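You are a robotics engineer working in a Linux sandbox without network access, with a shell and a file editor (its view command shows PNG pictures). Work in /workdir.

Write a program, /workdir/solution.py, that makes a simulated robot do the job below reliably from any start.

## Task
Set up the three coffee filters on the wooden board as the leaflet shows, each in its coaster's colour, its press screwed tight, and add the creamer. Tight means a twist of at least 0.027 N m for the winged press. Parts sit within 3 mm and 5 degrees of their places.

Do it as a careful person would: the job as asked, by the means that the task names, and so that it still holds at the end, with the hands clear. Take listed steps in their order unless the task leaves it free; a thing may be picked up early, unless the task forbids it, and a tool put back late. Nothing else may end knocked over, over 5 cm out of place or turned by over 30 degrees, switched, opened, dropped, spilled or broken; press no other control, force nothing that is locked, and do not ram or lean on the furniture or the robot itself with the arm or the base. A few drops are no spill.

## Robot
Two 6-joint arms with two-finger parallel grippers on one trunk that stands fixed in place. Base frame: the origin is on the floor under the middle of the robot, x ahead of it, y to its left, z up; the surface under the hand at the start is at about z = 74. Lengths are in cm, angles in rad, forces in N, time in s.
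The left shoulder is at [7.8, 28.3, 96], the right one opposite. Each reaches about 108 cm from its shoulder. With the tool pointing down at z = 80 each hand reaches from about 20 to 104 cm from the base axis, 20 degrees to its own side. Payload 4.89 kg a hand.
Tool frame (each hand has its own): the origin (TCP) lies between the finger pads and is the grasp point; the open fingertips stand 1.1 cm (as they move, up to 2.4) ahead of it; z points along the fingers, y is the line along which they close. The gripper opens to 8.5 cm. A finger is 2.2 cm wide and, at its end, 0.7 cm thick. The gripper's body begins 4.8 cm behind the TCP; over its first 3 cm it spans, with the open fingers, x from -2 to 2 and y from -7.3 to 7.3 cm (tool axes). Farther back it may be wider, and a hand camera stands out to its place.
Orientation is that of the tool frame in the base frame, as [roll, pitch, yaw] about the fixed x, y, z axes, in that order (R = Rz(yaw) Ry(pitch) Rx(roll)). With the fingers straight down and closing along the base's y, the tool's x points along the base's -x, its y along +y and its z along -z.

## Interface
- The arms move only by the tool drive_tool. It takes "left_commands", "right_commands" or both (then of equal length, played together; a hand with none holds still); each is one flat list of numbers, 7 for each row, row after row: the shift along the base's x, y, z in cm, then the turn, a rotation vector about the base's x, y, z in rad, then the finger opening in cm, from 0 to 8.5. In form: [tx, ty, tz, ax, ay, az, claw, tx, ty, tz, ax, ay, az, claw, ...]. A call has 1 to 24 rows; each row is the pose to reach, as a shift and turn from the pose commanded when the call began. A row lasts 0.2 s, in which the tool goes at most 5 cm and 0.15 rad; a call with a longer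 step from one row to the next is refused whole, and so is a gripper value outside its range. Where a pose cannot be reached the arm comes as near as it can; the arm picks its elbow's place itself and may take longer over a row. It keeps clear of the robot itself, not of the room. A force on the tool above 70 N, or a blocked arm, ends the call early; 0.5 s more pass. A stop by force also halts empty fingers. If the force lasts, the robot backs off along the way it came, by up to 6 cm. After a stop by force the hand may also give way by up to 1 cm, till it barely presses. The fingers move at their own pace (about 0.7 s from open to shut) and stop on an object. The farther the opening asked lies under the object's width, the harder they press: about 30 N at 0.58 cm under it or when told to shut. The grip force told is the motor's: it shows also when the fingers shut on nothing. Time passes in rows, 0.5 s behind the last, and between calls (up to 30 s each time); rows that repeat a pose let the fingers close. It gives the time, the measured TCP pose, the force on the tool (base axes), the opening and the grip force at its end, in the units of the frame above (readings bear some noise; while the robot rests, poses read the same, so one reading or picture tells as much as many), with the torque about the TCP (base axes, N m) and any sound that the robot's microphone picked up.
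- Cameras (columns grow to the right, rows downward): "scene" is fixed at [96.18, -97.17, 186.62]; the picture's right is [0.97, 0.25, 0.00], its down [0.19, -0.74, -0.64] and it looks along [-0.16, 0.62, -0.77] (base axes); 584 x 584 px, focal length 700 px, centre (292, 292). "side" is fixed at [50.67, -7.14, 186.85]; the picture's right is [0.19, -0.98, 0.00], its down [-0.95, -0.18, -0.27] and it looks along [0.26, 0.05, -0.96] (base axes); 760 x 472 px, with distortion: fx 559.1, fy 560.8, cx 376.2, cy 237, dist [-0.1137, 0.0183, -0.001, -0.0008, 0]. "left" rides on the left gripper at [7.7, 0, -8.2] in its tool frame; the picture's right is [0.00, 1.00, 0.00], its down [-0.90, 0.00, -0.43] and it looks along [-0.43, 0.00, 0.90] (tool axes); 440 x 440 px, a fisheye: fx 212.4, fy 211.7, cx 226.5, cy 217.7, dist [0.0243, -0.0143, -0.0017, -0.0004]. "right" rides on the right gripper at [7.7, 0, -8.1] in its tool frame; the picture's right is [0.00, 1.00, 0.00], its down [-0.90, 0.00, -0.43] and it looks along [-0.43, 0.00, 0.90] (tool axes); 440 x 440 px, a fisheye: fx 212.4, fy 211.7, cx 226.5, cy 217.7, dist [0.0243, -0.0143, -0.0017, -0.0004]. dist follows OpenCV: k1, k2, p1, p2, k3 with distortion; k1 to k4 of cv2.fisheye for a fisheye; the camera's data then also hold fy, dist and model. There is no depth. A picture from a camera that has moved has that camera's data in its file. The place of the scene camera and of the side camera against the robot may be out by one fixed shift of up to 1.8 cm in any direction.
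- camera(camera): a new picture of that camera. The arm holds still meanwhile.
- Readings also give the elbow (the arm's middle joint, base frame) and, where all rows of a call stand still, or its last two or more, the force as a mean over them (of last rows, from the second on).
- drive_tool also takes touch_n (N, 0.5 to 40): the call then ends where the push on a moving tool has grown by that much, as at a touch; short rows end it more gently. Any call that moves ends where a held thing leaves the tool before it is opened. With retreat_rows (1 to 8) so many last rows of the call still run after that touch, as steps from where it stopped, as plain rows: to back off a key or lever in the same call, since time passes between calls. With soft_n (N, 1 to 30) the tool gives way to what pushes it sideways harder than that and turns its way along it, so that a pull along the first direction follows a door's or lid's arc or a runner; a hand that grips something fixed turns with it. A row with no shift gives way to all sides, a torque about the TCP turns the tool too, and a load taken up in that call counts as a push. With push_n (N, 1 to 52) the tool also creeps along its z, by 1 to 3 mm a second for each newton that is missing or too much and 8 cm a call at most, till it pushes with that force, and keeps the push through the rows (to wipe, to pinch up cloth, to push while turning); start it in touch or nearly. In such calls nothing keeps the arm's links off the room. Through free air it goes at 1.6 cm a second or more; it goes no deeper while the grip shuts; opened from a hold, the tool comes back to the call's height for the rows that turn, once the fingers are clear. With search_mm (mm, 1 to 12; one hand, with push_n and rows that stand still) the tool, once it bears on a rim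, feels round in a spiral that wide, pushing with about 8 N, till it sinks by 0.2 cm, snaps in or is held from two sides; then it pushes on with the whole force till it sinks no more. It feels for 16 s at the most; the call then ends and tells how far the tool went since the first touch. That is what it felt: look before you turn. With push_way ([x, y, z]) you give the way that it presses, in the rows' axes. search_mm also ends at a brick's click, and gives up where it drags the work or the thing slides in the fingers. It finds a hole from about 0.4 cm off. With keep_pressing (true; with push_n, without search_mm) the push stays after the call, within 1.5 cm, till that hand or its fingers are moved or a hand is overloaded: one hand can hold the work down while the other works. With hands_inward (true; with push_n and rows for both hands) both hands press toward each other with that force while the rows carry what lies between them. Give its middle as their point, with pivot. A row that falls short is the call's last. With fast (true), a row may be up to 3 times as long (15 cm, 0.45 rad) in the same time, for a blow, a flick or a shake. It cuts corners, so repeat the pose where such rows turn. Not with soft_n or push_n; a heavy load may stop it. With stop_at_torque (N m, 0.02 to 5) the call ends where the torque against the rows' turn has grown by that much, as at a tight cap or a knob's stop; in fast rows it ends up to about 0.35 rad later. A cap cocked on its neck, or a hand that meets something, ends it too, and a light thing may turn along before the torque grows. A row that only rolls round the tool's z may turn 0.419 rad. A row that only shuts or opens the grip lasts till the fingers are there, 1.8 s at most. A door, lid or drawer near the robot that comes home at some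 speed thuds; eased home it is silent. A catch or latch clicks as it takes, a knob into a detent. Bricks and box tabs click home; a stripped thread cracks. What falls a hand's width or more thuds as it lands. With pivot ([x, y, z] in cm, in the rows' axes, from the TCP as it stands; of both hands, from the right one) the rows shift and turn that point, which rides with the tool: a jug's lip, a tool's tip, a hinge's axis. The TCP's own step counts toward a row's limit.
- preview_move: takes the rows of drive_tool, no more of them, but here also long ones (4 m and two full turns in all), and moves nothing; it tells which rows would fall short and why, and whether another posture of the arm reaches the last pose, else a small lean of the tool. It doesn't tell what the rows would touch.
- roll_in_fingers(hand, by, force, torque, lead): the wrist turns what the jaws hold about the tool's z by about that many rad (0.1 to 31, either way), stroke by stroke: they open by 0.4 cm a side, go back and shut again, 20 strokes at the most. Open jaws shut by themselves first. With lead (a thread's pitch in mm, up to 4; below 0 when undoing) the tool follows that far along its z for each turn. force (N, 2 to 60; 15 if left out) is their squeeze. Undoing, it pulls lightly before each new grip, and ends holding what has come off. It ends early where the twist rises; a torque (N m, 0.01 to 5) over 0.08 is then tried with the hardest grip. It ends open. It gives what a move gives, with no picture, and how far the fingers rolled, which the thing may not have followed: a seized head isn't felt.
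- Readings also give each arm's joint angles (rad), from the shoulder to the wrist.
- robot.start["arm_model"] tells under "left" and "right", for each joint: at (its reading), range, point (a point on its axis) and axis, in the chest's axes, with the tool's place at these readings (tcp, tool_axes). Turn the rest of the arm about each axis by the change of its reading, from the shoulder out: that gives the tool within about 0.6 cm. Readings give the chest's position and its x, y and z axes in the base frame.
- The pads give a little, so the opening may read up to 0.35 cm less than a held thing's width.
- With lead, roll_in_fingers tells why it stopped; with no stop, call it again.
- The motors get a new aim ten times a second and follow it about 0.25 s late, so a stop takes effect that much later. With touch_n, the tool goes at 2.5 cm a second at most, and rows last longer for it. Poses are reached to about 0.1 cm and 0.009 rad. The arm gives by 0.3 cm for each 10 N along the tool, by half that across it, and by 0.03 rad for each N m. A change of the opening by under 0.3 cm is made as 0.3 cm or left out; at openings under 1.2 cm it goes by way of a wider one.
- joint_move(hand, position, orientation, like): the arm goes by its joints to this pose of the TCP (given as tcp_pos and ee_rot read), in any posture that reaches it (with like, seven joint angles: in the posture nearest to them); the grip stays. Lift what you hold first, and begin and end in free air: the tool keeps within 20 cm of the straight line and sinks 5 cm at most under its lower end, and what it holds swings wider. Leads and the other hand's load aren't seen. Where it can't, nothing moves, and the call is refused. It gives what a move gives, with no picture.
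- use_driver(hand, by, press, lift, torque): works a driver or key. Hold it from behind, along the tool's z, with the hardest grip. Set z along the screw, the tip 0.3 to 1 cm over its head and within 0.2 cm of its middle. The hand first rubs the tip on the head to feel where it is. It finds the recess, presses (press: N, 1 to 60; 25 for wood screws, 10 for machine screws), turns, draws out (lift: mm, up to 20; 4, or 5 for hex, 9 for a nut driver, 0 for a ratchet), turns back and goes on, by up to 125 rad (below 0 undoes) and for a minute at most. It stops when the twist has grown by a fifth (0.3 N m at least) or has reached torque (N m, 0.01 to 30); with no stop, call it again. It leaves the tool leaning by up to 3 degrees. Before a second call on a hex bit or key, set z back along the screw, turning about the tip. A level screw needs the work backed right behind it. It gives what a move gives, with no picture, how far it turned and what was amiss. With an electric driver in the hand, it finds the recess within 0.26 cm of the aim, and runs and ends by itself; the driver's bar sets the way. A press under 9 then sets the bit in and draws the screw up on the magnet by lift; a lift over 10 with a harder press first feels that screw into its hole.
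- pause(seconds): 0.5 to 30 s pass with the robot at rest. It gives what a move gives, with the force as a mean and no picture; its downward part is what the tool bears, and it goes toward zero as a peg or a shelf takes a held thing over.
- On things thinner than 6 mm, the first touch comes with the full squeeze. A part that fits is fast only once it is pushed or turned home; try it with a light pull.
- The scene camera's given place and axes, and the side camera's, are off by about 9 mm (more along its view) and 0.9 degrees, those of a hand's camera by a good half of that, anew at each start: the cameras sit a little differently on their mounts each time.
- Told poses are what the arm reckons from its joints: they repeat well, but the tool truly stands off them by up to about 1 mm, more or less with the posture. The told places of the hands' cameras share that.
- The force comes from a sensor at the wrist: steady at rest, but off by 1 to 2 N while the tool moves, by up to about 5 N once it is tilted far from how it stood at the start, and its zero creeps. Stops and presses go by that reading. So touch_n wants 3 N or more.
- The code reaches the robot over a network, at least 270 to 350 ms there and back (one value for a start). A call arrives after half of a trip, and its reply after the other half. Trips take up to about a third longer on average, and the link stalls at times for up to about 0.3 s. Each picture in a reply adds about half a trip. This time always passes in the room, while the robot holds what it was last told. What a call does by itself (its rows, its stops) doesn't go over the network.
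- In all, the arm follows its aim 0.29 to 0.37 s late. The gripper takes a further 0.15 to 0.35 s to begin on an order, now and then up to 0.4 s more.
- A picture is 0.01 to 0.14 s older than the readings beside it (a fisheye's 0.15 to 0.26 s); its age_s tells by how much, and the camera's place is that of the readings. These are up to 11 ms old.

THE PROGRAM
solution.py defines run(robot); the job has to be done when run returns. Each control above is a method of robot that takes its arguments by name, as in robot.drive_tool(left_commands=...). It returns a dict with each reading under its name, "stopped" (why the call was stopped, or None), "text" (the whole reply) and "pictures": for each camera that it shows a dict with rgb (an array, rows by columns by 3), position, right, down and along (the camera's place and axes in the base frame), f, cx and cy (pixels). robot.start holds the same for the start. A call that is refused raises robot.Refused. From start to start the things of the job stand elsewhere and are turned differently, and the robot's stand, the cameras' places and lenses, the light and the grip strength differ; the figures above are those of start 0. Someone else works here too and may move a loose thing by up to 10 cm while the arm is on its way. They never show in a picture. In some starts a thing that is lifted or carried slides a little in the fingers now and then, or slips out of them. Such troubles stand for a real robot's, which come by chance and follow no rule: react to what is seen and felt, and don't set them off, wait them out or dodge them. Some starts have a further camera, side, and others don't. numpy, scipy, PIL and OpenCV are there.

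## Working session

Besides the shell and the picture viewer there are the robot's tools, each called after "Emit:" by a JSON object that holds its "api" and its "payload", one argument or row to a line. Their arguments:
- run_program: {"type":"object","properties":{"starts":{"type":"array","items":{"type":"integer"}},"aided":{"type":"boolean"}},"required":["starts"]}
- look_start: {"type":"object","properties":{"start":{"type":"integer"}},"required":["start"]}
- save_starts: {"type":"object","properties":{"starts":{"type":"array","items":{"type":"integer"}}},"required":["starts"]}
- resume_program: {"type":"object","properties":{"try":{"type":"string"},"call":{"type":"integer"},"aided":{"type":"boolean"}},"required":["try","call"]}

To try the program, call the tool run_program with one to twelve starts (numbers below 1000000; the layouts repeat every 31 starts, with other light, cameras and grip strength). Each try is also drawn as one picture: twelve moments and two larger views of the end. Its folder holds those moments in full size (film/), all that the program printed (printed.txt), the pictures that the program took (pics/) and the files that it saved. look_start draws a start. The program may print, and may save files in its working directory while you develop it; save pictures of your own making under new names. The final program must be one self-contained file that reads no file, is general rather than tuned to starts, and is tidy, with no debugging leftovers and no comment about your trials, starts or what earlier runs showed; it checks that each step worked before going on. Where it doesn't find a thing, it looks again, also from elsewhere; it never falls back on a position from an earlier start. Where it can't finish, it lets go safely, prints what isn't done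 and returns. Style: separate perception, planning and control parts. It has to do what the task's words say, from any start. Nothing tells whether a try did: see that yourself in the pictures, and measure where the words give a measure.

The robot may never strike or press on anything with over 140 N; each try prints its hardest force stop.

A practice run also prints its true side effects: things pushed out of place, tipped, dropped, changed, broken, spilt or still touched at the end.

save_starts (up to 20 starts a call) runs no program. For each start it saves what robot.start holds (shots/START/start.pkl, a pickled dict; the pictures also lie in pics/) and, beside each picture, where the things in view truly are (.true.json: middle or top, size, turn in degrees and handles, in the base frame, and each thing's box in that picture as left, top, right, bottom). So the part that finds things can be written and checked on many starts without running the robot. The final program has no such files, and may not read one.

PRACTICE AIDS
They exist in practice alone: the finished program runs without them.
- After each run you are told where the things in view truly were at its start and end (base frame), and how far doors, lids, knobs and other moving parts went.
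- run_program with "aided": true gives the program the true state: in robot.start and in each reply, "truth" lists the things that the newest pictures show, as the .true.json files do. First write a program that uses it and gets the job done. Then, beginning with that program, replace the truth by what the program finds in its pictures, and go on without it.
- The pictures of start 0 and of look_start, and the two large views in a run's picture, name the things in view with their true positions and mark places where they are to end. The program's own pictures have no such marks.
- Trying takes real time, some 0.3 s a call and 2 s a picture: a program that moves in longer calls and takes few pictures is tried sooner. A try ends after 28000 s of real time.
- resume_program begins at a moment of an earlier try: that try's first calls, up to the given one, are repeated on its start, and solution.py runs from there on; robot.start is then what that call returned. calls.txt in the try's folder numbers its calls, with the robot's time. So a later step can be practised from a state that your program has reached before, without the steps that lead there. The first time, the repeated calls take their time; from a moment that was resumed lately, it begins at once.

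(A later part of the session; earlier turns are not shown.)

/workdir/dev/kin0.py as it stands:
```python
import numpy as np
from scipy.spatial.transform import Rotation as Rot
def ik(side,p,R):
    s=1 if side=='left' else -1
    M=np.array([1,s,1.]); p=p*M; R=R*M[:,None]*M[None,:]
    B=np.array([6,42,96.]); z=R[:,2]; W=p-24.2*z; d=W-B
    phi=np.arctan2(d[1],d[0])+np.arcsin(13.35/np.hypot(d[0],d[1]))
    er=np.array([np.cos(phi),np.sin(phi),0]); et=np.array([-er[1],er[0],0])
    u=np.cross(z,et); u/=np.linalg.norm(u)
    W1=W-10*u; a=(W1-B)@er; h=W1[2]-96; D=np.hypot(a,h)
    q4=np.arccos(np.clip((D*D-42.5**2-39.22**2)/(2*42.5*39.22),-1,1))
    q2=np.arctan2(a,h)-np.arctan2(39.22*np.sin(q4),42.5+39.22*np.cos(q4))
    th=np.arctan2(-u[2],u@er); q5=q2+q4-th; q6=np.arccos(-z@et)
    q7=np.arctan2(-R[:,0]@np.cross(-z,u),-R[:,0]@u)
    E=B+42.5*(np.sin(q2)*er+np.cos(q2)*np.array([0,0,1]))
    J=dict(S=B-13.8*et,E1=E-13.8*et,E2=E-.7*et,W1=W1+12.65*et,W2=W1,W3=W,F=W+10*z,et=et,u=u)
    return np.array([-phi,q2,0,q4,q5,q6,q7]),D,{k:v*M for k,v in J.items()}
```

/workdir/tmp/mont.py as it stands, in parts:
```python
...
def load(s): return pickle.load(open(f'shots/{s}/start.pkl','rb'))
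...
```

View /workdir/start0/pics/000_scene.png

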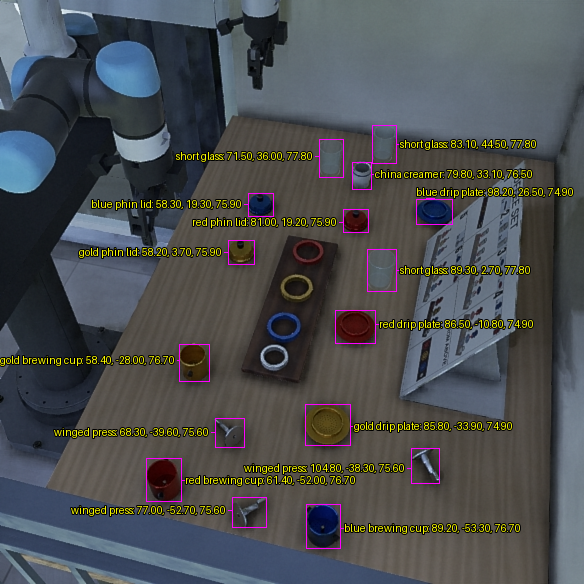

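```bash
cd /workdir; cat tmp/stats.py; ls shots/0 shots/0/pics; python3 - <<'E'
import json
T=json.load(open('/workdir/shots/0/pics/000_scene.true.json'))
print(type(T)); 
for t in (T if isinstance(T,list) else T['things']): print(t)
E
cat dev/e7.py | head -70
```

```text
import json,glob,numpy as np,collections,cv2
def truth(s):
    T={}
    for f in glob.glob(f'shots/{s}/pics/*.true.json'):
        for t in json.load(open(f))['things']:
            T[(t['name'],tuple(t['centre']))]=t
    return list(T.values())
if __name__=='__main__':
    A=collections.defaultdict(list)
    for s in range(40):
        T=truth(s)
        print(s,len(T),end='; ')
        for t in T: A[t['name']].append(t['centre']+[t['tilt']]+t['size']+t['foot_top_z'])
        P=np.array([t['centre'][:2] for t in T]); D=np.linalg.norm(P[:,None]-P[None],axis=2)+np.eye(len(P))*99
        i,j=np.unravel_index(D.argmin(),D.shape); print(round(D.min(),1),T[i]['name'],T[j]['name'])
    for k,v in A.items():
        v=np.array(v); print(k,len(v),'\n  min',v.min(0),'\n  max',v.max(0))
    im=np.full((700,1300,3),255,np.uint8)
    col={'glass':(0,160,0),'plate':(255,0,0),'cup':(0,0,255),'lid':(255,0,255),'creamer':(0,0,0),'press':(0,180,180)}
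    for k,v in A.items():
        for p in v: cv2.circle(im,(int(650-p[1]*10),int(700-(p[0]-45)*10)),5,col[k.split()[-1]],-1)
    for y in range(-60,61,10): cv2.putText(im,str(y),(650-y*10,690),0,0.5,(0,0,0))
    for x in range(50,115,10): cv2.putText(im,str(x),(5,700-(x-45)*10),0,0.5,(0,0,0))
    cv2.imwrite('tmp/scatter.png',im)
shots/0:
pics
start.pkl

shots/0/pics:
000_left.json
000_left.png
000_left.true.json
000_right.json
000_right.png
000_right.true.json
000_scene.json
000_scene.png
000_scene.true.json
000_side.json
000_side.png
000_side.true.json
<class 'dict'>
{'name': 'short glass', 'centre': [71.5, 36.0, 77.8], 'size': [5.7, 5.7, 7.5], 'yaw': -140.0, 'tilt': 0, 'foot_top_z': [74.0, 81.5], 'box': [319, 139, 343, 177]}
{'name': 'red drip plate', 'centre': [86.5, -10.8, 74.9], 'size': [8.2, 8.2, 1.9], 'yaw': 2.0, 'tilt': 0, 'foot_top_z': [74.0, 75.9], 'box': [335, 310, 375, 343]}
{'name': 'red brewing cup', 'centre': [61.4, -52.0, 76.7], 'size': [7.0, 5.1, 5.5], 'yaw': -76.0, 'tilt': 0, 'foot_top_z': [74.0, 79.5], 'box': [146, 458, 181, 501]}
{'name': 'red phin lid', 'centre': [81.0, 19.2, 75.9], 'size': [5.8, 5.8, 3.9], 'yaw': -79.0, 'tilt': 0, 'foot_top_z': [74.0, 77.9], 'box': [343, 209, 368, 232]}
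{'name': 'short glass', 'centre': [83.1, 44.5, 77.8], 'size': [5.7, 5.7, 7.5], 'yaw': 179.0, 'tilt': 0, 'foot_top_z': [74.0, 81.5], 'box': [372, 125, 396, 163]}
{'name': 'gold drip plate', 'centre': [85.8, -33.9, 74.9], 'size': [8.2, 8.2, 1.9], 'yaw': 52.0, 'tilt': 0, 'foot_top_z': [74.0, 75.9], 'box': [305, 404, 350, 445]}
{'name': 'gold brewing cup', 'centre': [58.4, -28.0, 76.7], 'size': [7.0, 5.1, 5.5], 'yaw': 98.0, 'tilt': 0, 'foot_top_z': [74.0, 79.5], 'box': [179, 344, 209, 381]}
{'name': 'gold phin lid', 'centre': [58.2, 3.7, 75.9], 'size': [5.8, 5.8, 3.9], 'yaw': -123.0, 'tilt': 0, 'foot_top_z': [74.0, 77.9], 'box': [228, 240, 254, 264]}
{'name': 'short glass', 'centre': [89.3, 2.7, 77.8], 'size': [5.7, 5.7, 7.5], 'yaw': 151.0, 'tilt': 0, 'foot_top_z': [74.0, 81.5], 'box': [367, 249, 396, 291]}
{'name': 'blue drip plate', 'centre': [98.2, 26.5, 74.9], 'size': [8.2, 8.2, 1.9], 'yaw': -11.0, 'tilt': 0, 'foot_top_z': [74.0, 75.9], 'box': [416, 199, 452, 224]}
{'name': 'blue brewing cup', 'centre': [89.2, -53.3, 76.7], 'size': [7.0, 5.1, 5.5], 'yaw': 147.0, 'tilt': 0, 'foot_top_z': [74.0, 79.5], 'box': [306, 504, 340, 548]}
{'name': 'blue phin lid', 'centre': [58.3, 19.3, 75.9], 'size': [5.8, 5.8, 3.9], 'yaw': -131.0, 'tilt': 0, 'foot_top_z': [74.0, 77.9], 'box': [248, 193, 273, 216]}
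{'name': 'china creamer', 'centre': [79.8, 33.1, 76.5], 'size': [4.6, 4.5, 5.0], 'yaw': -95.0, 'tilt': 0, 'foot_top_z': [74.0, 79.0], 'box': [352, 162, 371, 189]}
{'name': 'winged press', 'centre': [68.3, -39.6, 75.6], 'size': [4.3, 4.3, 5.2], 'yaw': 148.0, 'tilt': 102, 'foot_top_z': [73.0, 78.2], 'box': [215, 418, 244, 447]}
{'name': 'winged press', 'centre': [77.0, -52.7, 75.6], 'size': [4.3, 4.3, 5.2], 'yaw': 48.0, 'tilt': 102, 'foot_top_z': [73.0, 78.2], 'box': [232, 497, 266, 527]}
{'name': 'winged press', 'centre': [104.8, -38.3, 75.6], 'size': [4.3, 4.3, 5.2], 'yaw': -52.0, 'tilt': 102, 'foot_top_z': [73.0, 78.2], 'box': [411, 448, 439, 483]}
def run(robot):
    g=Rig(robot); h='right'; g.grip[h]=0
    R=rz(rad(-37))@ry(-rad(70))@DOWN; c=np.array([73.0,4.95,87.2])-R[:,2]*0.8
    g.move('left',c-R[:,2]*10+[0,0,3],R,g=8.5); g.move('left',c-R[:,2]*6); g.move('left',c); g.move('left',g=0,hold=0); g.show('left')
    tot=0
    for k in range(46):
        d=40 if k<3 else 5 if k<36 else 12
        if tot+d>290: break
        tot+=d
        g.last=robot.drive_tool(right_commands=[0,0,0,0,0,-rad(d)/2,0,0,0,0,0,0,-rad(d),0])
        x=g.last['text'].split('chest axes')[1].split('\n')[1:]
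        L=g.last=robot.pause(seconds=1.5)
        s=''
        if k%3==0:
            T=robot.camera(camera='right')['truth']; s=[(t['name'][-3:],t['yaw']) for t in T if abs(t['centre'][0]-73)<2 and abs(t['centre'][1]-5)<2 and t['name'][-3:] in('cup','ess')]
        print(tot,round(np.degrees(L['right_ee_rot'][2])+180,1),L['right_torque'][2],L['right_force'],s,*x)
    print(L['text'][-500:])
```

```bash
cd /workdir; rm -f tmp/a.png; python3 - <<'E'
import pickle,cv2,numpy as np
K,L=pickle.load(open('tmp/KL.pkl','rb'))
ims=[p['rgb'] for p in K if p['rgb'].shape[0]==440][:12]
ims+= [ims[0]*0]*(-len(ims)%4)
cv2.imwrite('tmp/a.png',np.vstack([np.hstack(ims[i:i+4]) for i in range(0,len(ims),4)])[:,:,::-1])
for i,p in enumerate(K): print(i,p['cam'],p['tag'],p.get('pose',[0])[0])
E
```

```text
0 right cup_top [ 61.62 -28.04  82.41]
1 right cup_45 [ 57.82 -27.98  82.48]
2 right press_top [ 71.59 -39.6   79.53]
3 right press_45 [ 68.76 -38.89  79.62]
4 right plate_top [ 87.56 -34.26  85.97]
5 right plate_45 [ 86.59 -33.88  79.07]
6 right lid_top [61.54  3.73 79.87]
7 right lid_45 [59.02  3.65 80.06]
8 right ring_top [ 76.82 -15.89  79.84]
9 right ring_45 [ 74.3  -16.01  80.05]
10 right glass_top [85.64 -4.32 87.99]
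11 right glass_45 [88.75  2.7  83.48]
12 right press_b [ 70.32 -40.89  78.41]
13 right press_c [ 66.29 -38.34  78.42]
14 left creamer [81.55 33.49 86.86]
```

View /workdir/tmp/a.png

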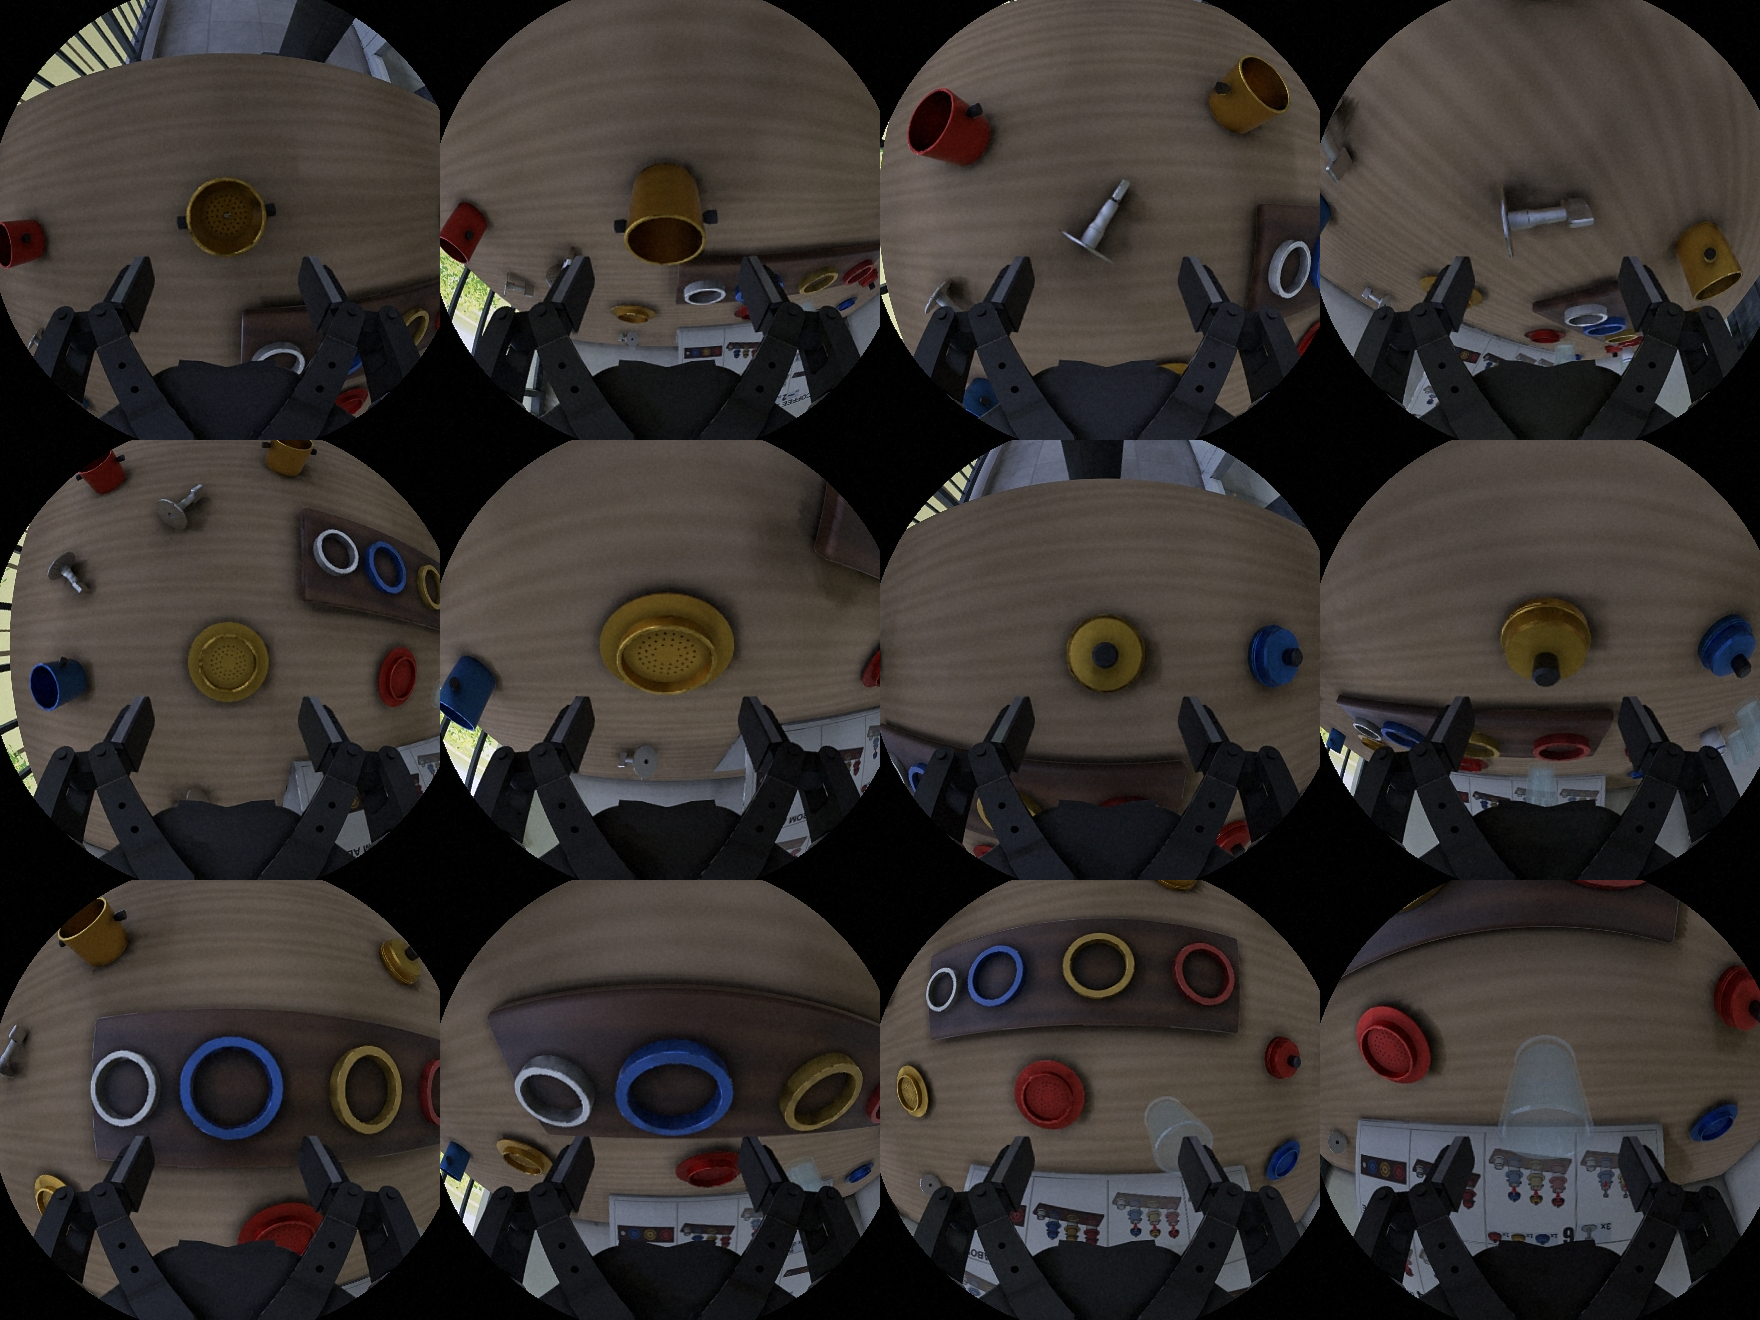

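```bash
cd /workdir; mkdir -p src; python3 - <<'E'
import pickle,numpy as np,sys
sys.path.insert(0,'tmp')
np.set_printoptions(precision=1,suppress=True,linewidth=200)
for s in range(31):
    S=pickle.load(open(f'shots/{s}/start.pkl','rb'))
    print(s,S['left_tcp_pos'],S['left_ee_rot'],S['right_tcp_pos'],S['right_ee_rot'],np.array(S['pictures']['scene']['position']))
print({k:v for k,v in S['pictures']['left'].items() if k!='rgb'})
print(sys.version)
E
cat dev/e8.py; sed -n 1,60p dev/e5.py
```

```text
0 [55.65, 34.85, 99.96] [-3.142, 0.0, 3.14] [54.7, -23.01, 108.9] [3.142, -0.004, 3.14] [ 96.2 -97.2 186.6]
1 [52.02, 20.9, 101.7] [-3.141, 0.0, 3.14] [62.63, -19.99, 109.11] [-3.141, 0.0, 3.14] [ 47.7 -77.  145.4]
2 [64.22, 23.25, 98.82] [-3.141, 0.0, 3.14] [65.03, -22.27, 108.23] [3.141, 0.001, 3.138] [ 42.8 -75.9 148.2]
3 [51.03, 23.17, 105.0] [3.142, 0.0, 3.141] [55.53, -32.31, 103.94] [3.142, 0.0, 3.142] [ 93.8 -89.3 146.7]
4 [67.21, 23.14, 99.54] [-3.141, 0.0, 3.14] [66.74, -38.53, 106.52] [-3.14, 0.0, 3.14] [ 86.  -87.9 150.4]
5 [51.8, 21.45, 108.95] [-3.141, 0.0, -3.141] [55.04, -24.57, 100.83] [-3.142, 0.0, 3.14] [ 92.6 -88.4 155.1]
6 [54.17, 37.45, 98.31] [3.141, -0.002, 3.14] [60.3, -13.92, 105.04] [-3.141, 0.0, -3.141] [114.3 -75.2 185.9]
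7 [58.52, 28.72, 104.66] [-3.141, 0.0, 3.141] [61.38, -18.48, 100.96] [3.142, -0.002, 3.141] [ 59.5 -98.6 177.4]
8 [71.62, 27.36, 98.5] [-3.142, 0.0, -3.141] [57.97, -24.19, 103.77] [-3.14, 0.0, -3.142] [ 23.1 -68.2 195.8]
9 [51.78, 21.41, 100.62] [3.142, 0.0, 3.14] [53.61, -16.42, 104.1] [3.141, 0.0, 3.141] [ 65.8 -61.1 164.1]
10 [57.72, 22.2, 98.34] [3.142, 0.002, -3.141] [51.15, -22.89, 107.96] [-3.142, 0.0, 3.14] [ 52.7 -70.9 156.5]
11 [67.54, 40.62, 108.34] [3.142, 0.002, 3.14] [54.41, -13.56, 107.88] [3.14, 0.002, 3.14] [  2.5 -83.7 222. ]
12 [49.59, 26.16, 102.01] [-3.14, 0.0, 3.141] [56.92, -28.94, 101.62] [-3.141, 0.0, 3.142] [ 59.2 -83.4 159.1]
13 [65.35, 39.66, 99.94] [-3.141, 0.0, -3.142] [59.91, -11.09, 104.04] [3.14, -0.002, 3.142] [ 89.5 -65.2 159.6]
14 [62.85, 32.58, 106.94] [3.141, 0.0, 3.14] [54.58, -12.56, 103.3] [3.14, 0.002, -3.142] [ 42.  -70.9 146.4]
15 [66.17, 31.45, 100.72] [3.142, 0.0, 3.141] [56.96, -20.86, 108.87] [-3.142, 0.0, 3.14] [ 65.4 -74.8 153.1]
16 [60.31, 15.55, 108.21] [3.141, 0.0, -3.142] [51.83, -33.13, 104.37] [-3.142, 0.0, -3.141] [ 57.4 -84.  153.3]
17 [68.28, 32.23, 103.68] [3.141, 0.0, 3.14] [61.99, -19.01, 104.15] [-3.14, -0.002, 3.14] [ 99.7 -76.2 143.6]
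18 [57.88, 30.95, 102.65] [-3.142, 0.0, 3.141] [57.93, -15.89, 104.26] [-3.141, 0.0, -3.141] [112.3 -57.  158.5]
19 [71.3, 29.86, 101.2] [-3.141, 0.0, -3.142] [59.6, -26.97, 108.25] [-3.14, -0.002, 3.14] [ 52.6 -78.7 150.7]
20 [66.08, 33.37, 101.36] [-3.141, 0.0, 3.14] [57.28, -20.14, 102.1] [3.142, 0.002, -3.142] [ 78.5 -70.8 163.1]
21 [59.57, 28.22, 108.05] [3.141, 0.002, 3.14] [61.59, -18.74, 108.75] [3.141, 0.002, 3.14] [ 87.4 -62.6 165.6]
22 [48.93, 27.18, 100.02] [-3.14, 0.0, -3.141] [65.17, -24.8, 108.94] [-3.142, 0.0, 3.14] [ 33.1 -78.2 144.1]
23 [56.92, 18.77, 99.07] [-3.141, 0.0, -3.141] [55.87, -27.25, 106.11] [-3.142, 0.002, -3.14] [111.9 -67.4 198.9]
24 [55.81, 24.21, 98.31] [-3.142, 0.0, -3.141] [65.57, -28.87, 106.04] [3.142, 0.0, 3.14] [111.4 -87.8 194.3]
25 [54.55, 12.86, 102.84] [3.142, 0.0, -3.142] [62.05, -29.82, 102.38] [3.142, 0.002, 3.14] [ 92.4 -71.7 166.2]
26 [56.17, 22.47, 101.65] [3.141, 0.0, -3.141] [54.18, -14.41, 101.37] [3.141, 0.0, 3.14] [101.3 -63.8 153.8]
27 [71.21, 32.93, 98.94] [-3.139, 0.0, -3.141] [64.68, -30.28, 101.23] [-3.14, -0.002, 3.14] [ 99.2 -63.6 171.7]
28 [61.16, 28.5, 104.64] [3.141, -0.002, 3.141] [60.27, -21.66, 106.77] [3.141, 0.0, 3.14] [ 54.5 -77.8 149.4]
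29 [64.41, 34.14, 108.61] [3.142, 0.0, -3.142] [62.89, -14.73, 107.38] [3.142, 0.004, -3.14] [ 36.6 -73.6 147.7]
30 [68.45, 35.84, 99.75] [3.142, 0.0, 3.14] [65.18, -28.32, 98.26] [3.142, 0.0, 3.142] [ 86.7 -57.7 161. ]
{'position': array([ 60.7,  35.8, 108. ]), 'right': array([ 0.,  1., -0.]), 'down': array([ 0.9, -0. ,  0.4]), 'along': array([ 0.4, -0. , -0.9]), 'f': 212.4, 'cx': 226.5, 'cy': 217.7, 'fy': 211.7, 'dist': array([ 0., -0., -0., -0.]), 'model': 'fisheye', 'age_s': 0.178}
3.13.15 (main, Aug  5 2026, 12:25:43) [GCC 15.3.0]
def st(g,tag):
    L=g.last; T=g.r.camera(camera='right')['truth']
    T={t['name'][-3:]:t for t in T if abs(t['centre'][0]-73)<2 and abs(t['centre'][1]-5)<2}
    print(tag,L['right_tcp_pos'],round(np.degrees(L['right_ee_rot'][2])+180),'F',L['right_force'],'Tz',L['right_torque'][2],L['stopped'] and L['stopped'][:70],[(k,t['centre'][:2],t['yaw']) for k,t in T.items() if k in('cup','ass')],T['ess']['foot_top_z'][0],'rel',(T['ess']['yaw']-T['cup']['yaw'])%360-360,*L['text'].split('chest axes')[1].split('\n')[1:])
def turn(g,deg,n,**kw):
    rows=[[0,0,0,0,0,-rad(deg)*i/n,0] for i in range(1,n+1)]
    g.last=g.r.drive_tool(right_commands=[float(v) for r in rows for v in r],**kw)
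def run(robot):
    g=Rig(robot); h='right'; g.grip[h]=0
    turn(g,150,8,push_n=4); st(g,'4')
    for P in (8,8,12,12,16,16,22,22):
        turn(g,0,3,push_n=P); turn(g,17,4,push_n=P); st(g,P)
    g.move(h,g=1.5,hold=0); st(g,'open')
    p,R=g.pose(h); g.move(h,p+[0,0,3]); st(g,'up')
def run(robot):
    g=Rig(robot); h='right'; g.grip[h]=0
    g.show(h); g.snap(h,'a'); tr(g,'press',[60,-16],h)
    r=g.move(h,[60,-16,77.05]); print(r['text'][:1200])
    for k in range(4):
        g.snap(h,'b'); tr(g,'press',[60,-30],'scene')
```

```bash
cd /workdir; mkdir -p src; cat > src/s0_model.py <<'E'
"""Sets up three Vietnamese coffee filters and a creamer on their board.

The program has five parts: models (shapes of the things, the arms and the
workplace), perception, planning, control and the job itself.
Lengths are in cm and angles in rad; a "frame" is a 4 x 4 pose in the base frame.
"""
import itertools
from collections import namedtuple

import cv2
import numpy as np
from scipy.spatial.transform import Rotation

# ============================================================================
# Models
# ============================================================================

SIDES = ("left", "right")
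COLOURS = ("red", "gold", "blue")
DEG = np.pi / 180
X, Y, Z = np.eye(3)
DOWN = np.diag([-1.0, 1.0, -1.0])

TABLE = 74.0
BOARD_HEIGHT = 1.8
COASTER_HEIGHT = 1.2

# The workplace, measured from the middle coaster (x ahead, y along the row).
COASTER_PLACES = (10.5, 0.0, -10.5)
CREAMER_PLACE = -18.0
BOARD_SPAN = ((-6.2, 6.2), (-22.5, 17.0))
TABLE_SPAN = ((-32.0, 53.0), (-62.5, 57.5))
RAILING_Y, RAILING_TOP = -65.0, 39.0
LEAFLET_WIDTH, LEAFLET_LENGTH, LEAFLET_LEAN = 42.0, 29.7, 30 * DEG


class Trouble(Exception):
    """A step did not work; the job may try it again."""


def shift(x=0.0, y=0.0, z=0.0):
    frame = np.eye(4)
    frame[:3, 3] = x, y, z
    return frame


def turn(vector):
    frame = np.eye(4)
    frame[:3, :3] = Rotation.from_rotvec(vector).as_matrix()
    return frame


def nudge(step):
    """The frame of a small shift (first three numbers) and turn (last three)."""
    return shift(*step[:3]) @ turn(step[3:6])


def inverse(frame):
    return np.linalg.inv(frame)


def carry(frame, points):
    """Points given in a frame (or in a stack of frames), seen from outside it."""
    return points @ np.swapaxes(frame[..., :3, :3], -1, -2) + frame[..., None, :3, 3]


def unit(vectors):
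    return vectors / (np.linalg.norm(vectors, axis=-1, keepdims=True) + 1e-12)


def wrap(angle, period=2 * np.pi):
    return (angle + period / 2) % period - period / 2


def heading(vector):
    return np.arctan2(vector[1], vector[0])


def tilt_of(frame):
    return np.arccos(np.clip(frame[2, 2], -1, 1))


def tool_frames(poses):
    """Frames of tool poses given as (x, y, z, heading, lean, roll)."""
    poses = np.atleast_2d(poses)
    frames = np.tile(np.eye(4), (len(poses), 1, 1))
    frames[:, :3, :3] = Rotation.from_euler("ZYX", poses[:, 3:] * [1, -1, 1]).as_matrix() @ DOWN
    frames[:, :3, 3] = poses[:, :3]
    return frames


def tool_frame(*pose):
    return tool_frames(np.pad(pose, (0, 6 - len(pose))))[0]


def circle(radius, z, count):
    angles = np.linspace(0, 2 * np.pi, count, endpoint=False)
    return np.column_stack([radius * np.cos(angles), radius * np.sin(angles), np.full(count, z)])


class Barrel:
    """A cylinder or cone stump about the z axis of its frame, open on top if it has a bore."""

    def __init__(self, r0, z0, r1, z1, bore=None, frame=np.eye(4), dark=False):
        self.r0, self.z0, self.r1, self.z1 = r0, z0, r1, z1
        self.frame, self.back, self.dark = frame, inverse(frame), dark
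        self.corners = carry(frame, np.vstack([circle(r0, z0, 20), circle(r1, z1, 20)]))
        rims = [(r0, z0), (r1, z1)] + ([(bore, z1)] if bore else [])
        self.rims = np.vstack([circle(r, z, max(12, int(20 * r))) for r, z in rims])

    def outline(self, eye):
        """Points and tangents of the rims and of the two flanks seen from the eye."""
        eye = carry(self.back, eye[None])[0]
        points, tangents = [self.rims], [unit(np.cross(Z, self.rims))]
        slope = (self.r1 - self.r0) / (self.z1 - self.z0)
        cosine = (self.r0 + slope * (eye[2] - self.z0)) / (np.hypot(*eye[:2]) + 1e-9)
        levels = np.arange(self.z0 + 0.25, self.z1 - 0.2, 0.3)[:, None]
        for sign in (-1, 1) if abs(cosine) < 0.9 else ():
            angle = heading(eye) + sign * np.arccos(cosine)
            out = np.array([np.cos(angle), np.sin(angle), 0])
            points.append((self.r0 + slope * (levels - self.z0)) * out + levels * Z)
            tangents.append(np.tile(unit(slope * out + Z), (len(levels), 1)))
        return carry(self.frame, np.vstack(points)), np.vstack(tangents) @ self.frame[:3, :3].T

    def hides(self, points, eye, skin=0.04):
        start = carry(self.back, points)
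        way = carry(self.back, eye[None]) - start + 1e-9
        a = (way[:, :2] ** 2).sum(1)
        b = (way[:, :2] * start[:, :2]).sum(1)
        c = (start[:, :2] ** 2).sum(1) - (min(self.r0, self.r1) - skin) ** 2
        root = np.sqrt(np.maximum(b * b - a * c, 0))
        ends = (np.array([[self.z0 + skin], [self.z1 - skin]]) - start[:, 2]) / way[:, 2]
        enter = np.maximum(np.maximum((-b - root) / a, ends.min(0)), 0)
        return np.minimum((-b + root) / a, ends.max(0)) > enter


class Block:
    """A box between two corners."""

    dark = False

    def __init__(self, low, high):
        self.low, self.high = np.array(low), np.array(high)
        self.corners = np.array(list(itertools.product(*zip(low, high))))
        points, tangents = [], []
        for first, second in itertools.combinations(self.corners, 2):
            if np.count_nonzero(second - first) == 1:
                count = max(2, int(np.linalg.norm(second - first) / 0.25))
                points.append(np.linspace(first, second, count + 2)[1:-1])
                tangents.append(np.tile(unit(second - first), (count, 1)))
        self.edges = np.vstack(points), np.vstack(tangents)

    def outline(self, _eye):
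        return self.edges

    def hides(self, points, eye, skin=0.04):
        ends = (np.array([[self.low + skin], [self.high - skin]]) - points) / (eye - points + 1e-9)
        return ends.max(0).min(1) > np.maximum(ends.min(0).max(1), 0)


class Kind:
    """A shape with its foot at the origin and its axis along z.

    width and band: how thick it is where it is gripped, and between which heights.
    seat: the height of its foot over the table once it is set up.
    sink: how deep it goes into (or over) what bears it.
    """

    def __init__(self, name, solids, width=0.0, band=(0, 0), seat=0.0, sink=0.0):
        self.name, self.solids = name, solids
        self.width, self.band, self.seat, self.sink = width, band, seat, sink
        self.corners = np.vstack([solid.corners for solid in solids])
        self.height = self.corners[:, 2].max()
        self.radius = np.hypot(*self.corners[:, :2].T).max()

    def outline(self, eye):
        """Edge points that the shape itself does not hide from the eye, and their tangents."""
        points, tangents = map(np.vstack, zip(*(solid.outline(eye) for solid in self.solids)))
        seen = ~np.any([solid.hides(points, eye) for solid in self.solids], axis=0)
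        return points[seen], tangents[seen]


KNOBS = [Barrel(0.43, 2.5, 0.43, 3.5, frame=shift(z=3.65) @ turn(Y * angle), dark=True)
         for angle in (-90 * DEG, 90 * DEG)]
COASTER = Kind("coaster", [Barrel(3.29, 0, 3.29, COASTER_HEIGHT, bore=2.585)])
SMALL_COASTER = Kind("coaster", [Barrel(2.6, 0, 2.6, COASTER_HEIGHT, bore=2.085)])
GLASS = Kind("glass", [Barrel(2.5, 0, 2.85, 7.5, bore=2.6)], 5.64, (4.8, 7.5), 1.8, 1.2)
CREAMER = Kind("creamer", [Barrel(2.0, 0, 2.28, 3.5), Barrel(2.28, 3.5, 2.28, 4.2),
                           Barrel(2.05, 4.2, 2.05, 5.0, bore=1.8)], 4.56, (2.6, 4.4), 1.8, 1.2)
PLATE = Kind("drip plate", [Barrel(2.4, 0, 2.4, 0.8), Barrel(4.1, 0.8, 4.1, 0.95),
                            Barrel(2.89, 0.95, 2.89, 1.87, bore=2.64)], 5.8, (1.15, 1.87), 8.55, 0.8)
CUP = Kind("cup", [Barrel(2.5, 0, 2.53, 5.5, bore=2.32)] + KNOBS, 5.07, (3.0, 5.5), 9.55, 0.9)
PRESS = Kind("press", [Barrel(2.15, 0, 2.15, 0.2), Barrel(0.55, 0.2, 0.55, 1.7), Barrel(0.47, 1.7, 0.47, 3.7),
                       Block((-1.1, -0.3, 3.7), (1.1, 0.3, 5.2))], 0.6, (3.9, 5.2), 11.8, 3.25)
LID = Kind("lid", [Barrel(2.88, 0, 2.88, 0.85), Barrel(2.5, 0.85, 2.5, 2.3),
                   Barrel(0.8, 2.3, 0.8, 3.9, dark=True)], 1.6, (2.55, 3.9), 14.4, 0.65)


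def resting(kind, rotation):
    """The frame of a shape so turned, lying on z = 0 with its middle over the origin."""
    frame = rotation @ shift(z=-kind.height / 2)
    return shift(z=-carry(frame, kind.corners)[:, 2].min()) @ frame


UPRIGHT = np.eye(4)
PRESS_ON_EDGE = resting(PRESS, turn(Y * 101.5 * DEG))
PRESS_ON_FLAT = resting(PRESS, turn(Y * 109.8 * DEG) @ turn(Z * 90 * DEG))


class Part:
    """One loose thing; colour is "grey" for those that belong to no set."""

    def __init__(self, kind, colour, frame):
        self.kind, self.colour, self.frame = kind, colour, frame
        self.placed = False

    def __str__(self):
        return self.kind.name if self.colour == "grey" else f"{self.colour} {self.kind.name}"

    @property
    def middle(self):
        return (self.frame @ shift(z=self.kind.height / 2))[:3, 3]

    @property
    def upright(self):
        return tilt_of(self.frame) < 20 * DEG

    def cylinders(self):
        """Upright cylinders (x, y, radius, bottom, top) that enclose it."""
        found = []
        for solid in self.kind.solids:
            points = carry(self.frame, solid.corners)
            centre = points[:, :2].mean(0)
            radius = np.linalg.norm(points[:, :2] - centre, axis=1).max()
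            found.append((*centre, radius, points[:, 2].min(), points[:, 2].max()))
        return found


class World:
    """What is known of the table: frames of the board and the leaflet, and the parts."""

    def __init__(self):
        self.board = None
        self.colours = None
        self.leaflet = None
        self.parts = []

    def coaster(self, colour):
        """The frame on the table under the coaster of that colour; "grey" is the creamer's."""
        return self.board @ shift(y=CREAMER_PLACE if colour == "grey"
                                  else COASTER_PLACES[self.colours.index(colour)])


def fingertip(width):
    """How far the fingertips stand ahead of the TCP at this opening."""
    return 1.11 + 5.8 * (np.sqrt(1 - (0.641 - (8.5 - width) / 11.4) ** 2) - 0.7675)


Piece = namedtuple("Piece", "centres radius finger")


def hand_pieces(width):
    """The gripper in its tool frame, as convex clusters of equal spheres."""
    tip, half = fingertip(width), width / 2
    swing = 0.8 * (1 - width / 8.5) - 0.12
    crank = (3.06 + 3.17 * np.cos(swing), -8.34 + 3.17 * np.sin(swing))
    knuckle, hinge = (half + 2.57, tip - 5.1), (half + 0.77, tip - 4.45)
    pad = list(itertools.product((half, half + 0.75), tip - np.linspace(0, 3.75, 4)))
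    links = [(pad, (-1.1, 0, 1.1), 0.0, True),
             ([(half + 0.6, tip - 3.0), hinge, knuckle], (-0.8, 0.8), 0.6, True),
             (np.linspace(knuckle, crank, 3), (-0.6, 0.6), 0.9, False),
             ([crank, (3.06, -8.34)], (0,), 1.4, False),
             (np.linspace(hinge, (1.32, -7.74), 3), (-1.3, 1.3), 0.7, False)]
    pieces = [Piece(np.array([(x, sign * y, z) for x in xs for y, z in profile]), radius, finger)
              for sign in (-1, 1) for profile, xs, radius, finger in links]
    bodies = [([(0, -1.8, -8.2), (0, 1.8, -8.2)], 2.4), ([(0, 0, -11.2), (0, 0, -14.2)], 4.4),
              ([(8.6, 0, -10.0), (5.0, 0, -12.5)], 3.2), ([(-5.5, 0, -11.0)], 3.2)]
    return pieces + [Piece(np.array(centres, float), radius, False) for centres, radius in bodies]


class Arm:
    """Closed-form kinematics of one arm, elbow up; the right arm mirrors the left."""

    BASE = np.array([6.0, 42.0, 96.0])
    UPPER, FORE, WRIST_SIDE, WRIST_DROP, TOOL = 42.5, 39.22, 13.35, 10.0, 24.2
    LOW = np.array([-2.9, -1.6, 0.16, -1.1, 0.3, -2.98])
    HIGH = np.array([2.9, 1.9, 2.8, 4.7, 2.84, 2.98])
    # Sphere radii: upper arm and elbow, forearm, wrist.
    RADII = np.repeat([6.5, 4.5, 4.8], [6, 9, 10])
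    WRIST = 15

    def __init__(self, side):
        self.sign = 1 if side == "left" else -1

    def solve(self, frames):
        """Per tool frame: its margin to the joint limits, the heading that has
        the last joint in mid range, and the centres of the arm's spheres."""
        mirror = np.array([1.0, self.sign, 1.0])
        along, across = frames[:, :3, 2] * mirror, frames[:, :3, 0] * mirror
        wrist = frames[:, :3, 3] * mirror - self.TOOL * along
        reach = (wrist - self.BASE).T
        swing = heading(reach) + np.arcsin(np.minimum(self.WRIST_SIDE / np.hypot(*reach[:2]), 1))
        out = np.column_stack([np.cos(swing), np.sin(swing), 0 * swing])
        aside = np.cross(Z, out)
        link = unit(np.cross(along, aside))
        end = wrist - self.WRIST_DROP * link
        far, high = ((end - self.BASE) * out).sum(1), end[:, 2] - self.BASE[2]
        cosine = (far ** 2 + high ** 2 - self.UPPER ** 2 - self.FORE ** 2) / (2 * self.UPPER * self.FORE)
        bend = np.arccos(np.clip(cosine, -1, 1))
        pitch = np.arctan2(far, high) - np.arctan2(self.FORE * np.sin(bend), self.UPPER + self.FORE * np.cos(bend))
        nod = pitch + bend - np.arctan2(-link[:, 2], (link * out).sum(1))
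        roll = np.arctan2((across * np.cross(along, link)).sum(1), -(across * link).sum(1))
        joints = np.column_stack([swing, pitch, bend, nod, np.arccos(-(along * aside).sum(1)), roll])
        margin = np.minimum(joints - self.LOW, self.HIGH - joints).min(1)
        margin = np.where(cosine > 1, margin - (cosine - 1), margin)
        elbow = self.BASE + self.UPPER * (np.sin(pitch)[:, None] * out + np.cos(pitch)[:, None] * Z)
        chain = [(self.BASE - 13.8 * aside + 0.3 * (elbow - self.BASE), elbow - 13.8 * aside, 5), (elbow - 6 * aside,) * 2 + (1,),
                 (elbow - 0.7 * aside, end + 12.65 * aside, 9), (end + 15 * aside, end + 4 * aside, 4),
                 (end - 2.3 * link, wrist - 4 * link, 3), (wrist - 2.3 * along, wrist + 6 * along, 3)]
        centres = np.concatenate([np.linspace(a, b, count, axis=1) for a, b, count in chain], axis=1)
        return margin, self.sign * (swing + roll), centres * mirror

    def poses(self, frames):
        """Tool frames as (x, y, z, heading, lean, roll), the heading unwound as the wrist has it."""
        angles = Rotation.from_matrix(frames[:, :3, :3] @ DOWN).as_euler("ZYX") * [1, -1, 1]
        unwound = self.solve(frames)[1]
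        angles[:, 0] = unwound + wrap(angles[:, 0] - unwound)
        return np.column_stack([frames[:, :3, 3], angles])


ARMS = {side: Arm(side) for side in SIDES}
E
python3 - <<'E'
import sys,pickle,numpy as np
sys.path[:0]=['/workdir/src','/workdir/dev']
from s0_model import *
import kin0
for side in SIDES:
    for ps in [(70,10,85,.5,.6,0),(60,-20,90,-2,-.5,.1),(90,-30,80,2.5,0,0)]:
        T=tool_frame(*ps); m,u,c=ARMS[side].solve(T[None]); q,D,J=kin0.ik(side,T[:3,3],T[:3,:3])
        print(side,m,u,ARMS[side].poses(T[None]).round(2),q.round(2),round(D,1),c.shape,c[0,14].round(1),J['W1'].round(1))
print(PRESS_ON_EDGE, PRESS_ON_FLAT)
E
```

```text
left [0.79942815] [0.40599626] [[70.  10.  85.   0.5  0.6  0. ]] [0.43 0.68 0.   1.69 2.75 2.04 0.84] 54.3 (1, 25, 3) [ 54.9  18.8 101.2] [ 54.9  18.8 101.2]
left [0.57235435] [-1.99783614] [[ 60.  -20.   90.   -2.   -0.5   0.1]] [ 0.83  1.01  0.    0.73  1.63  2.07 -1.17] 76.3 (1, 25, 3) [ 55.7 -13.6 112.2] [ 55.7 -13.6 112.2]
left [-1.16619031] [2.5] [[ 90.  -30.   80.    2.5  -0.    0. ]] [0.59 1.49 0.   0.   1.49 1.57 3.09] 100.2 (1, 25, 3) [ 88.7 -13.9 104.2] [ 88.7 -13.9 104.2]
right [1.1015132] [0.50413553] [[70.  10.  85.   0.5  0.6  0. ]] [0.52 0.8  0.   1.51 2.91 1.58 0.02] 59.6 (1, 25, 3) [ 57.2 -11.6  99.3] [ 57.2 -11.6  99.3]
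right [0.65475986] [-2.09083329] [[ 60.  -20.   90.   -2.   -0.5   0.1]] [-0.02  0.26  0.    2.15  2.72  1.16  2.07] 39.2 (1, 25, 3) [ 43.3 -42.  108.1] [ 43.3 -42.  108.1]
right [0.46390938] [2.5] [[ 90.  -30.   80.    2.5  -0.    0. ]] [-0.02  1.05  0.    0.86  1.91  1.57 -2.52] 74.3 (1, 25, 3) [ 79.8 -42.5 104.2] [ 79.8 -42.5 104.2]
[[-0.19936793  0.          0.9799247  -2.54780423]
 [ 0.          1.          0.          0.        ]
 [-0.9799247   0.         -0.19936793  2.1467117 ]
 [ 0.          0.          0.          1.        ]] [[-7.52149277e-17  3.38737920e-01  9.40880769e-01 -2.44629000e+00]
 [ 1.00000000e+00  2.22044605e-16  0.00000000e+00  0.00000000e+00]
 [-2.08917499e-16  9.40880769e-01 -3.38737920e-01  2.09064124e+00]
 [ 0.00000000e+00  0.00000000e+00  0.00000000e+00  1.00000000e+00]]
```

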